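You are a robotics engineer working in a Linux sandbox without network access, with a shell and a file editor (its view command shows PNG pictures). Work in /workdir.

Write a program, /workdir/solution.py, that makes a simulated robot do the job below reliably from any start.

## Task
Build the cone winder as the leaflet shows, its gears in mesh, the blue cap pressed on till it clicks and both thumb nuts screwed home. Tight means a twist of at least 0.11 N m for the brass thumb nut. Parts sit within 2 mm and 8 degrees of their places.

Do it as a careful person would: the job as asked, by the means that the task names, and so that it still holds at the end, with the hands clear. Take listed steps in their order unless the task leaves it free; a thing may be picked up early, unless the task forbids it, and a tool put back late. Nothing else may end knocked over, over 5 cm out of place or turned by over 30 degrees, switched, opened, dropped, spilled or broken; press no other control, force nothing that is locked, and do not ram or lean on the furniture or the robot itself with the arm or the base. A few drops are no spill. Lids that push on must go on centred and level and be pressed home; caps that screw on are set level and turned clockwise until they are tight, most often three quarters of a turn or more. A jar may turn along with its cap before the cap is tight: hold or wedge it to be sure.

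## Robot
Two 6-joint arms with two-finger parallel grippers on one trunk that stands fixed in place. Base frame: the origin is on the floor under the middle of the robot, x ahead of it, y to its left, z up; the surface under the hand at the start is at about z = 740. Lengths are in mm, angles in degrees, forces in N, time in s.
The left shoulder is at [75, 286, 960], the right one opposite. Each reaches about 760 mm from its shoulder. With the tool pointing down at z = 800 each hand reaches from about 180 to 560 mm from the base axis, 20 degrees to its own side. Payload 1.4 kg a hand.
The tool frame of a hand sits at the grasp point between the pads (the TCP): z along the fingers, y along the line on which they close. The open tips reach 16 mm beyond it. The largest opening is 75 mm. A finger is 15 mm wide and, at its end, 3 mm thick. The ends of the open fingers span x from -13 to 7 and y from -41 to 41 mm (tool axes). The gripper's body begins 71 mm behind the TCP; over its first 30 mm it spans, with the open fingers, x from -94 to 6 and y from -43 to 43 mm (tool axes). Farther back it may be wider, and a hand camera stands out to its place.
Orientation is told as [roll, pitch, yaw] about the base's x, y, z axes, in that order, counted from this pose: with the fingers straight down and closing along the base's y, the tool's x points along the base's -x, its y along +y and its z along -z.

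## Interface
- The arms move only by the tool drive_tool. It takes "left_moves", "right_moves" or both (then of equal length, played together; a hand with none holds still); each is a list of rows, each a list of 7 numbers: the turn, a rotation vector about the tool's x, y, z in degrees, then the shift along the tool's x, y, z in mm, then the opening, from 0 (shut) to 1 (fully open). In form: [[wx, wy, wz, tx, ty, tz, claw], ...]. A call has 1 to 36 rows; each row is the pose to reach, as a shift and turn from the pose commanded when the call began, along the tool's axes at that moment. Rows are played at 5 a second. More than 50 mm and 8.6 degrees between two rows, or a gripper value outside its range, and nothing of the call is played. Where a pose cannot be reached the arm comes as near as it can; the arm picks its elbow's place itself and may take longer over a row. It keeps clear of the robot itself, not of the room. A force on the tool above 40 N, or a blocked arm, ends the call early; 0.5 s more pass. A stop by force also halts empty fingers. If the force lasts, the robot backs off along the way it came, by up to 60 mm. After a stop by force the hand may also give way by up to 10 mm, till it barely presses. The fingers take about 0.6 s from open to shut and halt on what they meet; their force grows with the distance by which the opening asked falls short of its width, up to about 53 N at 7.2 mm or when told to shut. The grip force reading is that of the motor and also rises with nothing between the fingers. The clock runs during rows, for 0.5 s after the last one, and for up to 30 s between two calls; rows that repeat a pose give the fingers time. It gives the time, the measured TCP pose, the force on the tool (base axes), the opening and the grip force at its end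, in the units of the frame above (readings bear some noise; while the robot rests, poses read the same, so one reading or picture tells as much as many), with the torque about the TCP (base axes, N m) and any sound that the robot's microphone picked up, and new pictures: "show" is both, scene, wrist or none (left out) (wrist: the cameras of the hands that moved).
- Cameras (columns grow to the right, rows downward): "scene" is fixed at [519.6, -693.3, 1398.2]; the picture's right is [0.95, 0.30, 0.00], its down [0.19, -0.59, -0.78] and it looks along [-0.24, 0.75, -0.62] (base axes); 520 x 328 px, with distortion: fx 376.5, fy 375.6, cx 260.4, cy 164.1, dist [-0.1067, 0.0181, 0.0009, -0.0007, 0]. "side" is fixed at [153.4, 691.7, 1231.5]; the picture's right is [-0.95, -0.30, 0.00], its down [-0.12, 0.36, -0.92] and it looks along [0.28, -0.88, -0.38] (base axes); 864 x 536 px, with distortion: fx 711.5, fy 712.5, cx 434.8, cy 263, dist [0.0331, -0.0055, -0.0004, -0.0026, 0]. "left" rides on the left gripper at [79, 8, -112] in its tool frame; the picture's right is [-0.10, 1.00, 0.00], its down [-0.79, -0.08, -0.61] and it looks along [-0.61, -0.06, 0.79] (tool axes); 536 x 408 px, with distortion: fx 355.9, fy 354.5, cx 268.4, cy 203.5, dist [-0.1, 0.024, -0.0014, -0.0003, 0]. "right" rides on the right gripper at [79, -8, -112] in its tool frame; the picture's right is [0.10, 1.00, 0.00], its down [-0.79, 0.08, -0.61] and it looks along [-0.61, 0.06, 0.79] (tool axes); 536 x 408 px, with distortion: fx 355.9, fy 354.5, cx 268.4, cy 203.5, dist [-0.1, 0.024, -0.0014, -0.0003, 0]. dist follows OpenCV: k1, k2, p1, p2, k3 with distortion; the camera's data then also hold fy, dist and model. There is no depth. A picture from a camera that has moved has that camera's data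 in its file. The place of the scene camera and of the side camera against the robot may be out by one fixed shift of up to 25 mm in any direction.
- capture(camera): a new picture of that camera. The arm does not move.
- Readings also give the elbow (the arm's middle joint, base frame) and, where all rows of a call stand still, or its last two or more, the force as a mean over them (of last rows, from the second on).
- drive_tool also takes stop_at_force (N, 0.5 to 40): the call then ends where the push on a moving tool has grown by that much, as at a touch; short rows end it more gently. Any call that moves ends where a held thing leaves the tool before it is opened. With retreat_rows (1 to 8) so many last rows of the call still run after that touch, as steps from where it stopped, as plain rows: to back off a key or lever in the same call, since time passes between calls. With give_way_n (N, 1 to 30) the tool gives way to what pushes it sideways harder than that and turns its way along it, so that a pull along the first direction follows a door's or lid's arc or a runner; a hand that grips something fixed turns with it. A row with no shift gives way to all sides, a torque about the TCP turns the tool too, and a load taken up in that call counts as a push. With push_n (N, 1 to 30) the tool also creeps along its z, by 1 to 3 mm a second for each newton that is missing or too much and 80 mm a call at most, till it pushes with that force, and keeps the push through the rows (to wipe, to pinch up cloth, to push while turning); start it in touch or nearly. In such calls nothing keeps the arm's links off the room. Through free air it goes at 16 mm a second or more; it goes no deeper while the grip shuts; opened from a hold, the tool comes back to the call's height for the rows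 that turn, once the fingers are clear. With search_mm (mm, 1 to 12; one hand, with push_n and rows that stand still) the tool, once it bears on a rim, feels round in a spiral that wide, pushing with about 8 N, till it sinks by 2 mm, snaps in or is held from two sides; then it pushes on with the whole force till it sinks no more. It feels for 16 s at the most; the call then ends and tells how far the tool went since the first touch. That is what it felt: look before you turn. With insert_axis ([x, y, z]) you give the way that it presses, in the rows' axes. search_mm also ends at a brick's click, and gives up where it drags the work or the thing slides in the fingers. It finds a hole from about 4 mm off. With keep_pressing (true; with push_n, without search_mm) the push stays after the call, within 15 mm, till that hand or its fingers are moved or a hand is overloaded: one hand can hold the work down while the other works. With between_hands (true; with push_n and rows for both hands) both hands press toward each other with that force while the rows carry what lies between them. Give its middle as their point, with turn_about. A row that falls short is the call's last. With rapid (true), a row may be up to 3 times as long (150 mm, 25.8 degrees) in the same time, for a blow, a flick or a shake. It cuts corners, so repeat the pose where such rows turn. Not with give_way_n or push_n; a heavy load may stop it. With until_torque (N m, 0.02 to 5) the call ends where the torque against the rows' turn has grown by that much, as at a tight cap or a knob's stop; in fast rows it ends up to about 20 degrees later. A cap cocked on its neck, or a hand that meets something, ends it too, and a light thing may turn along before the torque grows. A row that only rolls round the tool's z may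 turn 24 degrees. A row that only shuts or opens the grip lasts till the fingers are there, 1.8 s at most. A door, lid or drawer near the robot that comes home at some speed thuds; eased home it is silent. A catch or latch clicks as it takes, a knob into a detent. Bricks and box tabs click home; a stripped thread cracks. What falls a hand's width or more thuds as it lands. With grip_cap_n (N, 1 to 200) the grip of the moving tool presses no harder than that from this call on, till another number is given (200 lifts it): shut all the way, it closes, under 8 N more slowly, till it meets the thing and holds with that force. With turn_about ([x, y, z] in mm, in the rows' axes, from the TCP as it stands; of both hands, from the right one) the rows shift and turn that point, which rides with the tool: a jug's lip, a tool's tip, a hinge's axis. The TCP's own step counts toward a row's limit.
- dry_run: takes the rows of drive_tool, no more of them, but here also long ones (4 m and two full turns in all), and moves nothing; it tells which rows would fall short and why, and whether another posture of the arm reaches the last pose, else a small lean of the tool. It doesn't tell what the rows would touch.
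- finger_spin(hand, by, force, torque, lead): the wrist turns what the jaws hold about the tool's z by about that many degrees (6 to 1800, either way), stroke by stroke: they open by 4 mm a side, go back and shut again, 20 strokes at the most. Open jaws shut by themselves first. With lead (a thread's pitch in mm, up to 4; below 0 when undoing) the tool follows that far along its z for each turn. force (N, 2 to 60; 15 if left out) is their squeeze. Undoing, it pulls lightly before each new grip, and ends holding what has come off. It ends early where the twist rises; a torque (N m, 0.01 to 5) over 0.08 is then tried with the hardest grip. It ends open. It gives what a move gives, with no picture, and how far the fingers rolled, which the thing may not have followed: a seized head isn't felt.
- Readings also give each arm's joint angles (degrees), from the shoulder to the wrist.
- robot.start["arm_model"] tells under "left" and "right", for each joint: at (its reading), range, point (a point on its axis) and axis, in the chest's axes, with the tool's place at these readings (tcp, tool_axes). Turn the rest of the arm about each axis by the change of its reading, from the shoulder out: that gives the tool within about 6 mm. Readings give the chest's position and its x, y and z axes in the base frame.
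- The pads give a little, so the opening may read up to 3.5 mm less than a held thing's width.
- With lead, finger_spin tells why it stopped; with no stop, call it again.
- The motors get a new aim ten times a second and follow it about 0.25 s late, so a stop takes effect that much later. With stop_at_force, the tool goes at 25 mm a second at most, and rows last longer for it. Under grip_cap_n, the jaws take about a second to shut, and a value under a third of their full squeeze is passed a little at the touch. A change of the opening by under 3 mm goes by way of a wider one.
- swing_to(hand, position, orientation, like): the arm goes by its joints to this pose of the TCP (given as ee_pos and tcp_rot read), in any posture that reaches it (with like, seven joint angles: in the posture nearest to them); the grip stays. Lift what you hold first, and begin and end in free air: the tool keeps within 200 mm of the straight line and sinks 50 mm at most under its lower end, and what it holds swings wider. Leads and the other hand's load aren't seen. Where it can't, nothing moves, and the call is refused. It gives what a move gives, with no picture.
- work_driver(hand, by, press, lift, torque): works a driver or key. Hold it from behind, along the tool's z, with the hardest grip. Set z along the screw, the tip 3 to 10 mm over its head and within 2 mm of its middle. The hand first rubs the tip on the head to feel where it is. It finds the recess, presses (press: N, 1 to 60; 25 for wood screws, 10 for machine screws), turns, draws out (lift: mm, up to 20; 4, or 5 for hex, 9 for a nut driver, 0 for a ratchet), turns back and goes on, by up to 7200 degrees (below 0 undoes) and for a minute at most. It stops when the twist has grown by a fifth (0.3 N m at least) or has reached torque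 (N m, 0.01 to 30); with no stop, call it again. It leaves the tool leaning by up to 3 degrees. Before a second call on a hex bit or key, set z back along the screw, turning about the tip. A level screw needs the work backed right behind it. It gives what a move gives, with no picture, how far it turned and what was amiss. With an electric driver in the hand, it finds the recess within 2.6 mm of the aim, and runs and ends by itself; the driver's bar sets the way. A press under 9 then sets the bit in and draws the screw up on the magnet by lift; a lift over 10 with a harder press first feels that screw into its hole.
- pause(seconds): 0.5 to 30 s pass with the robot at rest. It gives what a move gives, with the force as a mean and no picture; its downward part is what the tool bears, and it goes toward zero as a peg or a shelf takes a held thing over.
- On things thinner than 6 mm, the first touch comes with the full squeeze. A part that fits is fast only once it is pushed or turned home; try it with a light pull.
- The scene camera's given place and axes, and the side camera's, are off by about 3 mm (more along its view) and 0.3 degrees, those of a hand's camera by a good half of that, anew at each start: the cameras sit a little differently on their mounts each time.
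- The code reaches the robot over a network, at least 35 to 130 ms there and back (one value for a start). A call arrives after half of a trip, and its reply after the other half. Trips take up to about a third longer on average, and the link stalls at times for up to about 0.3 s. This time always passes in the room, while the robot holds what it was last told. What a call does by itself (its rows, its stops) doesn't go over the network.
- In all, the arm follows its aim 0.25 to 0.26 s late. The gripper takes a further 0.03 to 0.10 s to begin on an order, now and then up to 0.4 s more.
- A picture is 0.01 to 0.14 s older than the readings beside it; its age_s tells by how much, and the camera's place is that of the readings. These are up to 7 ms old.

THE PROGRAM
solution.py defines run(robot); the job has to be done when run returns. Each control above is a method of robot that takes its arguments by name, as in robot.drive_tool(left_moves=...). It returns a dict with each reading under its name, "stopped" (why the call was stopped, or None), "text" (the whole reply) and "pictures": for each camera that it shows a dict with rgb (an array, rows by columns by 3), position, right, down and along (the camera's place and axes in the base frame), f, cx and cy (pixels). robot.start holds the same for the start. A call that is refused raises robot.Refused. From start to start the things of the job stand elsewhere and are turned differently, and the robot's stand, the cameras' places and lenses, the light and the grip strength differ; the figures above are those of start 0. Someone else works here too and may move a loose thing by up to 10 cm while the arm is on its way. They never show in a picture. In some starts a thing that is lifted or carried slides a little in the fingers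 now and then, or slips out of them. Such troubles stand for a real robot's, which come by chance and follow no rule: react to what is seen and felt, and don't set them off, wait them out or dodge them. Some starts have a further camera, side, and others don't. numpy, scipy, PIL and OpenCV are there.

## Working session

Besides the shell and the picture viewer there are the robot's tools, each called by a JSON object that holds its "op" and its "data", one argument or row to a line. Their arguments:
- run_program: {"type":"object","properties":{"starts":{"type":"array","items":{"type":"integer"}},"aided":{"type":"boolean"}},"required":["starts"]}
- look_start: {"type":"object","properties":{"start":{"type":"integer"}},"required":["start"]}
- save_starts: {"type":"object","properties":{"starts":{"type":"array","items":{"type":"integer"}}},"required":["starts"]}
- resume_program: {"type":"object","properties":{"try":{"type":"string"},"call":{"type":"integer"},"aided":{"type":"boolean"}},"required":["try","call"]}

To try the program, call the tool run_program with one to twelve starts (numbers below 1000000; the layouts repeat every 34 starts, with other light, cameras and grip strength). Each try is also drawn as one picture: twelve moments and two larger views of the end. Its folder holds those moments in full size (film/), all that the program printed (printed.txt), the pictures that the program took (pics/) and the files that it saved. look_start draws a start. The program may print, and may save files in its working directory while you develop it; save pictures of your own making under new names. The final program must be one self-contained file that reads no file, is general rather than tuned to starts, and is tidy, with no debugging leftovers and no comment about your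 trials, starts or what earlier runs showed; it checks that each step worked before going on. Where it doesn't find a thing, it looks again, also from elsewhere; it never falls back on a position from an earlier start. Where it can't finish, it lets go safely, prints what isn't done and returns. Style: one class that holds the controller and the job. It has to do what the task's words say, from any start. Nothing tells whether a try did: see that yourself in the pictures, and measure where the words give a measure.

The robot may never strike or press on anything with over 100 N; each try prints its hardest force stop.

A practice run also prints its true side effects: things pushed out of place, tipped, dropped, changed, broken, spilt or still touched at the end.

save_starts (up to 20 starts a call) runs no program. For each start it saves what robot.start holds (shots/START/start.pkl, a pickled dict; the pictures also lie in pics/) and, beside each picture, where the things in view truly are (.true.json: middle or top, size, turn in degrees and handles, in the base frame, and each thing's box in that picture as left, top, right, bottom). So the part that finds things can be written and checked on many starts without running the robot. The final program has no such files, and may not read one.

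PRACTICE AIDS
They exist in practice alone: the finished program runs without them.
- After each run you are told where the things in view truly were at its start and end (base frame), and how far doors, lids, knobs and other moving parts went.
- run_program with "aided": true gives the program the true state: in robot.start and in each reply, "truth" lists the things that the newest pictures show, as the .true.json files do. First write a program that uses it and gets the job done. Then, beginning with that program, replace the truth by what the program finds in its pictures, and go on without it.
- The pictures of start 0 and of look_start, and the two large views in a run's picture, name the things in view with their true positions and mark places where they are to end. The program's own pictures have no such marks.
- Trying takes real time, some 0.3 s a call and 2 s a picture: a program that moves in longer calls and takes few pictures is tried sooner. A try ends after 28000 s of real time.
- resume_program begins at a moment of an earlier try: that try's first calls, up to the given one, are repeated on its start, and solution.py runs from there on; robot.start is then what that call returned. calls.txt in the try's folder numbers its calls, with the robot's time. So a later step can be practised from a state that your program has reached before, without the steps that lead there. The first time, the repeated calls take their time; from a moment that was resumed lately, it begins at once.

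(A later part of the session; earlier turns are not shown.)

View /workdir/view/a.png

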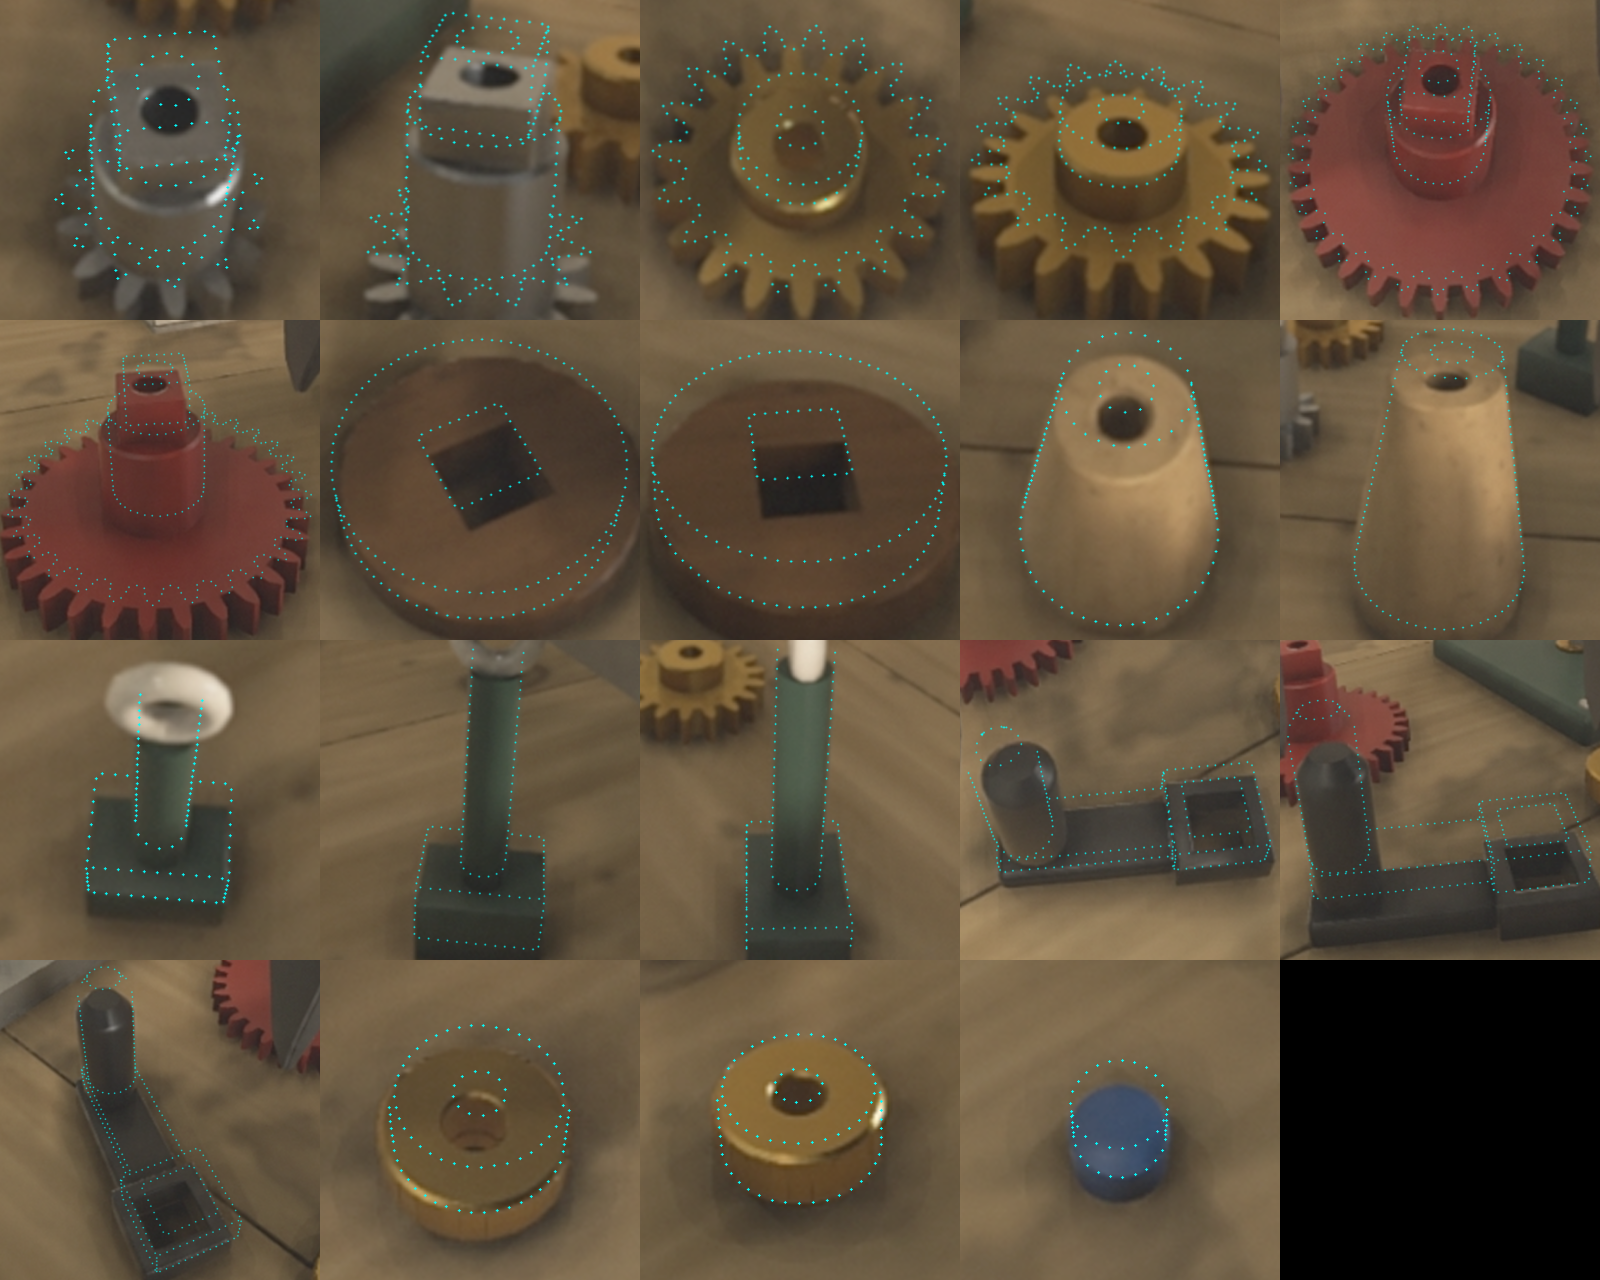

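```bash
cd /workdir; ls; ls dev runs; wc -l dev/*.py; cat dev/vis.py
```

```text
dev
pics
runs
shots
solution.py
start0
view
dev:
ba.pkl
ba.py
ba2.pkl
ba2.py
base.py
cal.py
cal0.pkl
calq.py
common.py
dims.py
kin.py
vis.py

runs:
003_start0
004_start0
005_start0
  101 dev/ba.py
   31 dev/ba2.py
   30 dev/base.py
   35 dev/cal.py
   42 dev/calq.py
   29 dev/common.py
   55 dev/dims.py
   28 dev/kin.py
  304 dev/vis.py
  655 total
from types import SimpleNamespace as Record

import cv2
import numpy as np
from scipy.spatial import ConvexHull

UP = np.array([0.0, 0.0, 1.0])


# ---------------------------------------------------------------- rigid motions

def turn(vector):
    """Rotation matrix of a rotation vector in degrees."""
    return cv2.Rodrigues(np.radians(np.asarray(vector, float)))[0]


def turn_of(matrix):
    """Rotation vector, in degrees, of a rotation matrix."""
    axis = np.array([matrix[2, 1] - matrix[1, 2], matrix[0, 2] - matrix[2, 0], matrix[1, 0] - matrix[0, 1]]) / 2
    sine, cosine = np.linalg.norm(axis), (np.trace(matrix) - 1) / 2
    if sine < 1e-9:
        return np.degrees(cv2.Rodrigues(np.ascontiguousarray(matrix))[0].ravel())
    return axis / sine * np.degrees(np.arctan2(sine, cosine))


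def frame(place=(0, 0, 0), axes=None):
    pose = np.eye(4)
    pose[:3, 3] = place
    if axes is not None:
        left, _, right = np.linalg.svd(axes)
        pose[:3, :3] = left @ right
    return pose


def upright(place, yaw=0.0):
    return frame(place, turn([0, 0, yaw]))


def inverse(pose):
    return frame(-pose[:3, :3].T @ pose[:3, 3], pose[:3, :3].T)


def carry(pose, points):
    return np.asarray(points, float) @ pose[:3, :3].T + pose[:3, 3]


def nudge(pose, step):
    """The pose shifted by step[:3] and turned about its own origin by step[3:], along the outer axes."""
    return frame(pose[:3, 3] + step[:3], turn(step[3:]) @ pose[:3, :3])


def offset(pose, other):
    """The step that nudges pose to other."""
    return np.r_[other[:3, 3] - pose[:3, 3], turn_of(other[:3, :3] @ pose[:3, :3].T)]


def yaw_of(pose):
    return np.degrees(np.arctan2(pose[1, 0] - pose[0, 1], pose[0, 0] + pose[1, 1]))


def lean_of(pose):
    return np.degrees(np.arccos(np.clip(pose[2, 2], -1, 1)))


def wrap(angle, period=360.0):
    return (angle + period / 2) % period - period / 2


# ---------------------------------------------------------------- shapes

def circle(count):
    angles = np.arange(count) * 2 * np.pi / count
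    return np.c_[np.cos(angles), np.sin(angles)]


def hull(points):
    """Half spaces, as rows (normal, offset), whose meet is the convex hull of the points."""
    return np.unique(ConvexHull(points).equations.round(4), axis=0)


def prism(foot, top, low, high):
    return np.r_[np.c_[foot, np.full(len(foot), low)], np.c_[top, np.full(len(top), high)]]


def drum(radius, low, high, top=None, at=(0, 0), sign=0, rims=(True, True)):
    """An upright cylinder or cone. sign tells if it is redder (1) or less red (-1) than what lies around it."""
    top = radius if top is None else top
    corners = prism(at + radius * circle(14), at + top * circle(14), low, high)
    return Record(kind="drum", radius=radius, top=top, low=low, high=high, at=np.array(at, float), sign=sign,
                  rims=rims, corners=corners)


def block(half_x, half_y, low, high, at=(0, 0), sign=0):
    outline = np.array(at, float) + np.array([[1, -1], [1, 1], [-1, 1], [-1, -1]]) * [half_x, half_y]
    return Record(kind="block", outline=outline, low=low, high=high, sign=sign,
                  corners=prism(outline, outline, low, high))


def teeth(count, flank, high, phase):
    """A gear rim. flank lists the radius and half width of a tooth from its root to its tip."""
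    side = [(radius, -half) for radius, half in flank] + [(radius, half) for radius, half in flank[::-1]]
    outline = np.vstack([np.array(side) @ turn([0, 0, phase + 360 * k / count])[:2, :2].T for k in range(count)])
    root = flank[0][0] * circle(14)
    return Record(kind="teeth", outline=outline, count=count, root=flank[0][0], tip=flank[-1][0], low=0.0, high=high,
                  sign=0, corners=prism(root, root, 0, high))


def mark(solid):
    """Only the top outline of a solid: a hole's mouth or a flat patch."""
    solid.corners = None
    solid.low = solid.high
    return solid


def shape(*solids):
    hulls = [hull(solid.corners) for solid in solids if solid.corners is not None]
    return Record(solids=solids, hulls=hulls)


def strokes(starts, ends, outward, spacing, sign):
    """Sample straight edges. Each row holds a point, its tangent, the outward direction and the sign."""
    starts, ends = np.atleast_2d(starts), np.atleast_2d(ends)
    lengths = np.linalg.norm(ends - starts, axis=1)
    counts = np.maximum(np.round(lengths / spacing), 1).astype(int)
    index = np.repeat(np.arange(len(starts)), counts)
    share = (np.arange(len(index)) - np.repeat(np.cumsum(counts) - counts, counts) + 0.5) / counts[index]
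    along = (ends - starts)[index]
    return np.c_[starts[index] + along * share[:, None], along / lengths[index, None],
                 np.atleast_2d(outward)[index], np.broadcast_to(sign, len(starts))[index]]


def drum_edges(solid, eye, spacing):
    toward = eye[:2] - solid.at
    distance = max(np.linalg.norm(toward), 1e-6)
    taper = (solid.top - solid.radius) / max(solid.high - solid.low, 1e-6)
    limit = (solid.radius + taper * (eye[2] - solid.low)) / distance
    rows = []
    for radius, height, shown, on_top in ((solid.radius, solid.low, solid.rims[0] and solid.corners is not None, False),
                                          (solid.top, solid.high, solid.rims[1], True)):
        if shown:
            out = circle(max(10, int(2 * np.pi * radius / spacing)))
            facing = out @ toward / distance > limit
            flat = np.zeros(len(out))
            sign = np.where(facing & on_top & (solid.corners is not None), 0, solid.sign)
            rim = np.c_[solid.at + radius * out, flat + height, -out[:, 1], out[:, 0], flat, out, flat, sign]
            rows.append(rim if on_top else rim[facing])
    if solid.corners is not None and abs(limit) < 1:
        angles = np.arctan2(toward[1], toward[0]) + np.array([-1, 1]) * np.arccos(limit)
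        out = np.c_[np.cos(angles), np.sin(angles)]
        ends = prism(solid.at + solid.radius * out, solid.at + solid.top * out, solid.low, solid.high)
        rows.append(strokes(ends[:2], ends[2:], np.c_[out, [0, 0]], spacing, solid.sign))
    return rows


def outline_edges(solid, eye, spacing):
    here, after = solid.outline, np.roll(solid.outline, -1, axis=0)
    count = len(here)
    out = np.c_[after[:, 1] - here[:, 1], here[:, 0] - after[:, 0], np.zeros(count)]
    out /= np.linalg.norm(out, axis=1)[:, None]
    facing = ((eye[:2] - here) * out[:, :2]).sum(1) > 0
    low, high = np.split(prism(here, here, solid.low, solid.high), 2)
    sign = np.where(facing & (solid.corners is not None), 0, solid.sign)
    rows = [strokes(high, np.roll(high, -1, axis=0), out, spacing, sign)]
    if solid.kind == "block" and solid.corners is not None and facing.any():
        rows.append(strokes(low[facing], np.roll(low, -1, axis=0)[facing], out[facing], spacing, solid.sign))
        before = np.roll(facing, 1)
        seen = facing | before
        back = np.where(facing[:, None], np.roll(out, 1, axis=0), out)
        rows.append(strokes(low[seen], high[seen], back[seen], spacing, np.where(facing & before, 0, solid.sign)[seen]))
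    return rows


def hidden(points, eye, hulls, skin=0.0):
    """Which of the points have one of the hulls, grown by skin, between them and the eye."""
    covered = np.zeros(len(points), bool)
    for planes in hulls:
        near = points @ planes[:, :3].T + planes[:, 3] - skin
        far = planes[:, :3] @ eye + planes[:, 3] - skin
        crossing = near / np.where(np.abs(near - far) < 1e-9, 1e-9, near - far)
        enter = np.where((near > 0) & (far <= 0), crossing, 0).max(1)
        leave = np.where((near <= 0) & (far > 0), crossing, 1).min(1)
        covered |= (enter < leave) & ~((near > 0) & (far > 0)).any(1)
    return covered


def edges(model, eye, spacing):
    """The edges of a shape that an eye (in the shape's own frame) sees."""
    rows = []
    for solid in model.solids:
        if solid.kind == "lines":
            rows.append(strokes(solid.starts, solid.ends, solid.outward, spacing, solid.sign))
        else:
            rows += (drum_edges if solid.kind == "drum" else outline_edges)(solid, eye, spacing)
    rows = np.vstack(rows)
    return rows[~hidden(rows[:, :3], eye, model.hulls, -0.3)]


def placed(hulls, pose):
    """Hulls of a shape, taken to where the shape stands."""
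    moved = []
    for planes in hulls:
        normals = planes[:, :3] @ pose[:3, :3].T
        moved.append(np.c_[normals, planes[:, 3] - normals @ pose[:3, 3]])
    return moved


# ---------------------------------------------------------------- pictures

def project(view, points):
    """Pixels of points; those that lie behind the camera or far outside the picture come out negative."""
    local = (points - view.eye[:3, 3].astype(points.dtype)) @ view.eye[:3, :3].astype(points.dtype)
    depth = np.maximum(local[..., 2], 1e-3)
    x, y = np.clip(local[..., 0] / depth, -2, 2), np.clip(local[..., 1] / depth, -2, 2)
    fx, fy, cx, cy, k1, k2, p1, p2 = view.lens
    square = x * x + y * y
    gain = 1 + square * (k1 + k2 * square)
    u = fx * (x * gain + 2 * p1 * x * y + p2 * (square + 2 * x * x)) + cx
    v = fy * (y * gain + 2 * p2 * x * y + p1 * (square + 2 * y * y)) + cy
    return np.where((square < 2)[..., None], np.stack([u, v], -1), -1000)


def make_view(picture, eye):
    lens = [float(v) for v in (picture["f"], picture["fy"], picture["cx"], picture["cy"], *picture["dist"][:4])]
    smooth = cv2.GaussianBlur(picture["rgb"].astype(np.float32), (0, 0), 0.7)
    return Record(rgb=picture["rgb"], smooth=smooth, lens=lens, eye=eye, blockers=[])


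def in_picture(view, pixels, margin=3):
    height, width = view.rgb.shape[:2]
    u, v = pixels[..., 0], pixels[..., 1]
    return (u > margin) & (u < width - 1 - margin) & (v > margin) & (v < height - 1 - margin)


def sample(image, pixels, method=cv2.INTER_LINEAR):
    pixels = np.ascontiguousarray(pixels, np.float32)
    return cv2.remap(image, pixels, None, method, borderMode=cv2.BORDER_REPLICATE)


def sight(view, model, pose, blockers=(), pixels_apart=4.0):
    """The visible edge samples of a shape at a pose, with their pixels and outward normals in the picture."""
    eye = view.eye[:3, 3]
    spacing = pixels_apart * np.linalg.norm(eye - pose[:3, 3]) / view.lens[0]
    rows = edges(model, carry(inverse(pose), eye), spacing)
    points = carry(pose, rows[:, :3])
    pixels = project(view, points)
    along = project(view, points + 0.1 * rows[:, 3:6] @ pose[:3, :3].T) - pixels
    out = project(view, points + 0.1 * rows[:, 6:9] @ pose[:3, :3].T) - pixels
    length = np.linalg.norm(along, axis=1)
    normals = along[:, ::-1] * [1, -1] / np.maximum(length, 1e-9)[:, None]
    normals *= np.where((normals * out).sum(1) < 0, -1, 1)[:, None]
    weight = np.minimum(length * 10 * spacing / pixels_apart, 1)
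    keep = in_picture(view, pixels) & ~hidden(points, eye, view.blockers, 0.8) & ~hidden(points, eye, blockers, -0.3)
    return Record(local=rows[keep, :3], sign=rows[keep, 9], pixels=pixels[keep], normals=normals[keep],
                  weight=weight[keep], share=keep.mean())


def find_edges(view, seen, reach):
    """For each edge sample, the offset along its normal and the strength of the best edge within reach."""
    steps = np.arange(-reach - 1.5, reach + 1.6, 0.5)
    line = seen.pixels[:, None] + seen.normals[:, None] * steps[:, None]
    along = (seen.normals[:, ::-1] * [1, -1])[:, None]
    profile = sum(sample(view.smooth, line + k * along, cv2.INTER_CUBIC) for k in (-1, 0, 1)) / 3
    change = profile[:, 4:] - profile[:, :-4]
    level = (profile[:, 4:] + profile[:, :-4]).mean(2) / 2
    strength = np.linalg.norm(change, axis=2) * (change[..., 0] * seen.sign[:, None] <= 0)
    before, middle, after = strength[:, :-2], strength[:, 1:-1], strength[:, 2:]
    shift = steps[3:-3] + 0.25 * (before - after) / np.minimum(before - 2 * middle + after, -1e-6)
    contrast = middle / (level[:, 1:-1] + 30)
    merit = contrast ** 2 / (contrast ** 2 + 0.12 ** 2) * ((middle >= before) & (middle > after))
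    best = np.argmax(np.sqrt(contrast) * merit * np.exp(-np.square(steps[3:-3] / reach)), axis=1)
    rows = np.arange(len(best))
    return np.clip(shift[rows, best], -reach, reach), merit[rows, best]


def fit(view, model, pose, spread, reaches=(6, 4, 2.5, 2), blockers=(), start=None):
    """Fit a shape's pose to the edges of a picture, given a prior pose with its 6 x 6 covariance."""
    prior, prior_weight = pose, np.linalg.inv(spread)
    pose = pose if start is None else start
    result = Record(pose=pose, weight=np.zeros((6, 6)), spread=spread, support=0.0, count=0.0, share=0.0)
    for reach in reaches:
        seen = sight(view, model, pose, blockers)
        if len(seen.local) < 6:
            return result
        shift, merit = find_edges(view, seen, reach)
        target = seen.pixels + seen.normals * shift[:, None]
        arms = seen.local @ pose[:3, :3].T
        slope = np.stack([((project(view, pose[:3, 3] + arms + 0.05 * axis) - seen.pixels) * seen.normals).sum(1) / 0.05
                          for axis in np.eye(3)], 1)
        slope = np.c_[slope, np.radians(np.cross(arms, slope))]
        for scale in (reach / 2, reach / 3, reach / 4, reach / 4):
            miss = ((target - project(view, carry(pose, seen.local))) * seen.normals).sum(1)
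            trust = merit * seen.weight / (1 + (miss / scale) ** 2) ** 2
            noise = max(0.7, scale) ** 2
            weight = slope.T @ (slope * trust[:, None]) / noise
            pull = slope.T @ (trust * miss) / noise + prior_weight @ offset(pose, prior)
            pose = nudge(pose, np.linalg.solve(weight + prior_weight, pull))
        count = (merit * seen.weight * np.exp(-np.square(miss))).sum()
        result = Record(pose=pose, weight=weight, spread=np.linalg.inv(weight + prior_weight),
                        support=count / seen.weight.sum(), count=count, share=seen.share)
    return result


def spread_of(*sigmas):
    return np.diag(np.square(np.array(sigmas, float)))
```

```bash
cd /workdir; cat dev/common.py dev/base.py dev/kin.py dev/dims.py; cat solution.py | tail -60
```

```text
import pickle, json, numpy as np, cv2, os
def load(s): return pickle.load(open(f'/workdir/shots/{s}/start.pkl','rb'))
def truth(s):
    out={}
    for c in ('scene','left','right','side'):
        p=f'/workdir/shots/{s}/pics/000_{c}.true.json'
        if os.path.exists(p):
            for t in json.load(open(p))['things']:
                out[(t['name'],tuple(t['centre']))]=t
    return list(out.values())
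def save(name,rgb): cv2.imwrite('/workdir/view/'+name, np.ascontiguousarray(rgb[...,::-1]))
def tile(ims,n):
    h=max(i.shape[0] for i in ims); w=max(i.shape[1] for i in ims)
    rows=(len(ims)+n-1)//n
    o=np.zeros((rows*h,n*w,3),np.uint8)
    for k,i in enumerate(ims):
        o[k//n*h:k//n*h+i.shape[0],k%n*w:k%n*w+i.shape[1]]=i
    return o
def camR(p): return np.array([p['right'],p['down'],p['along']])
def proj(p,X,R=None,t=None):
    R=camR(p) if R is None else R; t=p['position'] if t is None else t
    c=(np.asarray(X,float)-t)@R.T
    x=c[...,0]/c[...,2]; y=c[...,1]/c[...,2]; k1,k2,p1,p2,k3=p['dist']; r2=x*x+y*y; d=1+k1*r2+k2*r2*r2
    xd=x*d+2*p1*x*y+p2*(r2+2*x*x); yd=y*d+p1*(r2+2*y*y)+2*p2*x*y
    return np.stack([p['f']*xd+p['cx'],p['fy']*yd+p['cy']],-1)
def topview(p,x0,x1,y0,y1,z,s,R=None,t=None):
    xs=np.arange(x1,x0,-s); ys=np.arange(y1,y0,-s)
    Y,X=np.meshgrid(ys,xs); uv=proj(p,np.stack([X,Y,np.full_like(X,z,dtype=float)],-1),R,t).astype(np.float32)
    return cv2.remap(p['rgb'],uv[...,0],uv[...,1],cv2.INTER_CUBIC)
import numpy as np, pickle, time, cv2
from scipy.spatial.transform import Rotation as Rot
R0=np.diag([-1.,1,-1])
def rpy(r): return Rot.from_euler('xyz',r,degrees=True).as_matrix()@R0
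def torpy(R): return Rot.from_matrix(R@R0).as_euler('xyz',degrees=True)
class X:
    def __init__(s,robot):
        s.r=robot; s.last=robot.start; s.log=[]
        s.p={h:np.array(robot.start[h+'_ee_pos'],float) for h in ('left','right')}
        s.R={h:rpy(robot.start[h+'_tcp_rot']) for h in ('left','right')}
        s.g={'left':1.,'right':1.}
    def keep(s,tag,r):
        s.last=r
        s.log.append((tag,{h:(s.p[h].copy(),s.R[h].copy()) for h in s.p},r))
    def go(s,h,p,o=None,g=None,step=35,hold=0,tag='go',**kw):
        p=np.array(p,float); R=s.R[h] if o is None else (rpy(o) if np.ndim(o)==1 else o)
        if g is not None: s.g[h]=g
        d=s.R[h].T@(p-s.p[h]); w=Rot.from_matrix(s.R[h].T@R).as_rotvec(degrees=True)
        n=int(max(1,np.ceil(np.linalg.norm(d)/step),np.ceil(np.linalg.norm(w)/7)))
        rows=[[*(w*k/n),*(d*k/n),s.g[h]] for k in range(1,n+1)]
        rows+=rows[-1:]*hold
        rows=[[float(v) for v in r] for r in rows]
        r=s.r.drive_tool(**{h+'_moves':rows},**kw)
        s.p[h]=p; s.R[h]=R
        s.keep(tag,r)
        if 0: print(tag,h,'cmd',p.round(1),torpy(R).round(1),'got',r[h+'_ee_pos'],r[h+'_tcp_rot'],'F',r[h+'_force'],'gap',r[h+'_finger_gap'],'t',r['time'],r['stopped'])
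        return r
    def cap(s,c,tag='cap'):
        r=s.r.capture(camera=c); s.log.append((tag,{h:(s.p[h].copy(),s.R[h].copy()) for h in s.p},r)); return r
    def dump(s,name='log.pkl'): pickle.dump(s.log,open(name,'wb'))
from common import *
from base import *
class Kin:
    def __init__(s,start,h):
        m=start['arm_model'][h]; k=[0,1,3,4,5,6]
        s.at=np.array(m['at'])[k]; s.rng=np.array(m['range'])[k]; s.pt=np.array(m['point'])[k]; s.ax=np.array(m['axis'])[k]
        s.ax/=np.linalg.norm(s.ax,axis=1)[:,None]
        s.tcp=np.array(m['tcp']); s.T=np.array(m['tool_axes']).T
        s.c=np.array(start['chest position']); s.C=np.array(start['chest axes']).T
    def fk(s,q):
        R=s.C.copy(); t=s.c.copy(); P=[];A=[]
        for i in range(6):
            p=R@s.pt[i]+t; a=R@s.ax[i]; P.append(p);A.append(a)
            D=cv2.Rodrigues(a*np.radians(q[i]-s.at[i]))[0]
            R=D@R; t=D@(t-p)+p
        p=R@s.tcp+t
        J=np.array([np.r_[np.cross(a,p-pp),a] for pp,a in zip(P,A)]).T
        return p,R@s.T,J
    def ik(s,p,R,q=None):
        q=s.at.copy() if q is None else q.copy()
        for it in range(60):
            pp,RR,J=s.fk(q)
            e=np.r_[p-pp,200*cv2.Rodrigues(R@RR.T)[0].ravel()]
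            if np.linalg.norm(e)<0.01: return q
            J[3:]*=200
            dq=np.degrees(np.linalg.solve(J.T@J+10*np.eye(6),J.T@e))
            q+=dq*min(1,15/np.abs(dq).max())
        return None
from calq import *
import vis, sys
from vis import *
L=pickle.load(open('../runs/005_start0/log.pkl','rb'))
def drawm(view,model,pose,z=3,blockers=(),im=None,col=(0,255,255)):
    if im is None:
        im=cv2.resize(view.rgb,None,fx=z,fy=z,interpolation=cv2.INTER_CUBIC); im=np.clip(255*(im/255.)**.75,0,255).astype(np.uint8)
    s=sight(view,model,pose,blockers)
    for u in s.pixels: cv2.circle(im,tuple(np.int32(np.round((u+.5)*z-.5))),1,col,-1)
    return im,s.pixels
P={
'small gear wheel':(lambda g:shape(teeth(12,[(g['r0'],g['w0']),(15,g['w1']),(17.2,g['w2'])],g['t'],g['ph']),drum(g['r'],g['t'],g['h']),block(g['s'],g['s'],g['h'],g['H']),mark(drum(g['b'],0,g['H']))),dict(r0=11.9,w0=1.6,w1=1.5,w2=.5,t=10.,ph=0.,r=11.,h=32.,s=7.5,H=43.,b=4.5)),
'brass gear wheel':(lambda g:shape(teeth(18,[(g['r0'],g['w0']),(22.5,g['w1']),(24.8,g['w2'])],g['t'],0),drum(g['r'],g['t'],g['H']),mark(drum(g['b'],0,g['H']))),dict(r0=19.4,w0=1.9,w1=1.6,w2=.6,t=10.,r=10.,H=18.,b=4.)),
'large gear wheel':(lambda g:shape(teeth(30,[(g['r0'],g['w0']),(37.5,g['w1']),(39.8,g['w2'])],g['t'],g['ph']),drum(g['r'],g['t'],g['h']),block(g['s'],g['s'],g['h'],g['H']),mark(drum(g['b'],0,g['H']))),dict(r0=34.4,w0=2.2,w1=1.6,w2=.7,t=10.,ph=0.,r=12.,h=34.,s=7.5,H=45.,b=4.5)),
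'cone plate':(lambda g:shape(drum(26.,0,g['H']),mark(block(g['s'],g['s'],0,g['H']))),dict(H=12.,s=8.2)),
'winding cone':(lambda g:shape(drum(g['r'],g['z'],60,g['top']),mark(drum(g['b'],0,60))),dict(r=20.,z=0.,top=11.,b=4.5)),
'yarn guide':(lambda g:shape(block(15,g['w'],0,g['h']),drum(g['r'],g['h'],g['H'],rims=(1,0))),dict(w=11.,h=17.,r=5.,H=75.)),
'crank handle':(lambda g:shape(block(g['s'],g['s'],0,g['h']),mark(block(g['b'],g['b'],0,g['h'])),block(g['l']/2,g['w'],g['z0'],g['z1'],at=(-g['s']-g['l']/2,0)),drum(g['r'],g['z1'],g['k'],at=(-g['d'],0),rims=(1,0)),drum(g['r'],g['k'],g['H'],g['top'],at=(-g['d'],0),rims=(0,1))),dict(s=13.,h=12.,b=8.2,l=49.,w=9.,z0=0.,z1=8.,r=8.,k=48.,d=54.,H=53.,top=5.)),
'brass thumb nut2':(lambda g:shape(drum(13,g['z'],g['h'],rims=(1,0)),drum(13,g['h'],g['H'],g['top'],rims=(0,1)),mark(drum(g['b'],0,g['H']))),dict(z=0.5,h=12.5,H=14.,top=12.,b=4.5)),
'blue cap':(lambda g:shape(drum(8.5,0,g['H'])),dict(H=13.)),
}
if __name__=='__main__':
  T={t['name']+('2' if t['centre'][0]==275 else ''):t for t in truth(0)}
  ims=[]
  for name,(mk,g) in P.items():
    V=[]; t0=T[name]; pose=upright(np.r_[t0['centre'][:2],740],t0['yaw'])
    if name=='crank handle': pose=pose@frame((24.5,0,0))
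    for t,c,r in L:
        if t==name:
            h=list(r['pictures'])[0]; p=r['pictures'][h]; R,pc,_,_=truecam(h,p,r,c); v=make_view(p,frame(pc,R.T))
            if name=='blue cap' and V: continue
            m=mk(g)
            best=max((fit(v,m,pose,spread_of(4,4,2,.2,.2,3),(4,3,2),start=nudge(pose,np.array([a,b,0,0,0,y]))) for a in (-4,0,4) for b in (-4,0,4) for y in (0,)),key=lambda f:f.support)
            V.append([v,best.pose])
    keys=list(g); n=len(keys); g0=dict(g)
    for rng in (4,4,3,3,2,2,2):
        H=np.zeros((n+6*len(V),)*2); b=np.zeros(len(H)); H[:n,:n]=np.eye(n)*.5; b[:n]=[.5*(g0[k]-g[k]) for k in keys]
        for i,(v,po) in enumerate(V):
            s=sight(v,mk(g),po); sh,me=find_edges(v,s,rng); J=[]
            for k in keys:
                gg=dict(g); gg[k]+=1e-4; s2=sight(v,mk(gg),po)
                J.append(((s2.pixels-s.pixels)*s.normals).sum(1)/1e-4 if len(s2.pixels)==len(s.pixels) else 0*sh)
            for k in range(6): J.append(((project(v,carry(nudge(po,np.eye(6)[k]*.01),s.local))-s.pixels)*s.normals).sum(1)/.01)
            J=np.clip(np.array(J).T,-10,10); w=me*s.weight/(1+(sh/(rng/3))**2)**2; ix=np.r_[:n,n+6*i:n+6*i+6]
            H[np.ix_(ix,ix)]+=J.T@(J*w[:,None]); b[ix]+=J.T@(w*sh)
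            W=1/np.array([3,3,1,.2,.2,1])**2; H[ix[n:],ix[n:]]+=W; b[ix[n:]]+=W*offset(po,pose)
        x=np.linalg.solve(H,b)
        for k,dd in zip(keys,x): g[k]+=dd
        for i in range(len(V)): V[i][1]=nudge(V[i][1],x[n+6*i:][:6])
    print(name,{k:round(float(v),2) for k,v in g.items()})
    for v,po in V:
        print('   ',offset(pose,po),'%.2f'%fit(v,mk(g),po,spread_of(1,1,1,.2,.2,1),(2,)).support)
        im,px=drawm(v,mk(g),po); c=(px.min(0)+px.max(0))/2*3; sz=int(max(np.ptp(px,axis=0).max()*3+30,320))
        ims.append(cv2.resize(cv2.getRectSubPix(im,(sz,sz),tuple(map(float,c))),(320,320),interpolation=cv2.INTER_AREA)[::-1,::-1])
  save('a.png',tile(ims,5))
def torpy(R): return Rot.from_matrix(R@R0).as_euler('xyz',degrees=True)
class X:
    def __init__(s,robot):
        s.r=robot; s.last=robot.start; s.log=[]
        s.p={h:np.array(robot.start[h+'_ee_pos'],float) for h in ('left','right')}
        s.R={h:rpy(robot.start[h+'_tcp_rot']) for h in ('left','right')}
        s.g={'left':1.,'right':1.}
    def keep(s,tag,r):
        s.last=r
        s.log.append((tag,{h:(s.p[h].copy(),s.R[h].copy()) for h in s.p},r))
    def go(s,h,p,o=None,g=None,step=35,hold=0,tag='go',**kw):
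        p=np.array(p,float); R=s.R[h] if o is None else (rpy(o) if np.ndim(o)==1 else o)
        if g is not None: s.g[h]=g
        d=s.R[h].T@(p-s.p[h]); w=Rot.from_matrix(s.R[h].T@R).as_rotvec(degrees=True)
        n=int(max(1,np.ceil(np.linalg.norm(d)/step),np.ceil(np.linalg.norm(w)/7)))
        rows=[[*(w*k/n),*(d*k/n),s.g[h]] for k in range(1,n+1)]
        rows+=rows[-1:]*hold
        rows=[[float(v) for v in r] for r in rows]
        r=s.r.drive_tool(**{h+'_moves':rows},**kw)
        s.p[h]=p; s.R[h]=R
        s.keep(tag,r)
        if 0: print(tag,h,'cmd',p.round(1),torpy(R).round(1),'got',r[h+'_ee_pos'],r[h+'_tcp_rot'],'F',r[h+'_force'],'gap',r[h+'_finger_gap'],'t',r['time'],r['stopped'])
        return r
    def cap(s,c,tag='cap'):
        r=s.r.capture(camera=c); s.log.append((tag,{h:(s.p[h].copy(),s.R[h].copy()) for h in s.p},r)); return r
    def dump(s,name='log.pkl'): pickle.dump(s.log,open(name,'wb'))
def run(robot):
    x=X(robot)
    T={t['name']+('2' if t['centre'][0]==275 else ''):np.array(t['centre']) for t in robot.start['truth']}
    x.go('left',[280,330,1000],[0,0,0])
    x.go('right',[430,-30,930],[0,-45,0])
    for g in (1,.66,.33,0.):
        x.go('right',[430,-30,930],[0,-45,0],g=g,hold=5,show='both',tag='fing')
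    x.go('right',[400,-150,930],[0,-10,0],g=1)
    def look(h,name,views):
        for yaw,pit,dz,back in views:
            c=T[name]; d=np.array([np.cos(np.radians(yaw)),np.sin(np.radians(yaw)),0])
            p=np.r_[c[:2],c[2]+dz]-d*back+((-4,9,0) if h=='right' else (-3,-2,0))
            x.go(h,np.r_[x.p[h][:2],900]); x.go(h,np.r_[p[:2],900],[0,pit,yaw]); x.go(h,p,hold=1,show='wrist',tag=name)
    look('right','small gear wheel',[(0,0,25,0),(20,-30,20,0)])
    look('right','brass gear wheel',[(30,0,35,-5),(20,-25,30,0)])
    look('right','cone plate',[(0,0,20,0),(20,-25,25,0)])
    look('right','winding cone',[(0,0,25,0),(0,-30,10,0)])
    look('right','yarn guide',[(-34,0,35,0),(-34,-35,10,0),(50,-30,10,0)])
    x.go('right',np.r_[x.p['right'][:2],900]); x.go('right',[280,-400,950],[0,0,0])
    x.go('left',[430,30,930],[0,-45,0])
    for g in (1,.66,.33,0.):
        x.go('left',[430,30,930],[0,-45,0],g=g,hold=5,show='both',tag='fing')
    x.go('left',[400,150,930],[0,-10,0],g=1)
    look('left','large gear wheel',[(0,0,20,0),(-10,-30,25,0)])
    look('left','crank handle',[(-25,0,40,0),(-25,-30,35,0),(50,-10,35,0)])
    look('left','brass thumb nut2',[(-30,0,18,0),(-30,-30,22,0)])
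    look('left','blue cap',[(-30,0,18,0),(-30,-30,22,0)])
    x.go('left',np.r_[x.p['left'][:2],900])
    # fingers seen from the side by the other hand
    x.go('left',[330,120,900],[0,0,0],g=.4)
    x.go('right',[330,-90,900],[0,-45,80],hold=2,show='wrist',tag='side')
    x.go('right',[330,-20,890],[0,-55,80],hold=2,show='wrist',tag='side')
    x.cap('side')
    x.dump()
```

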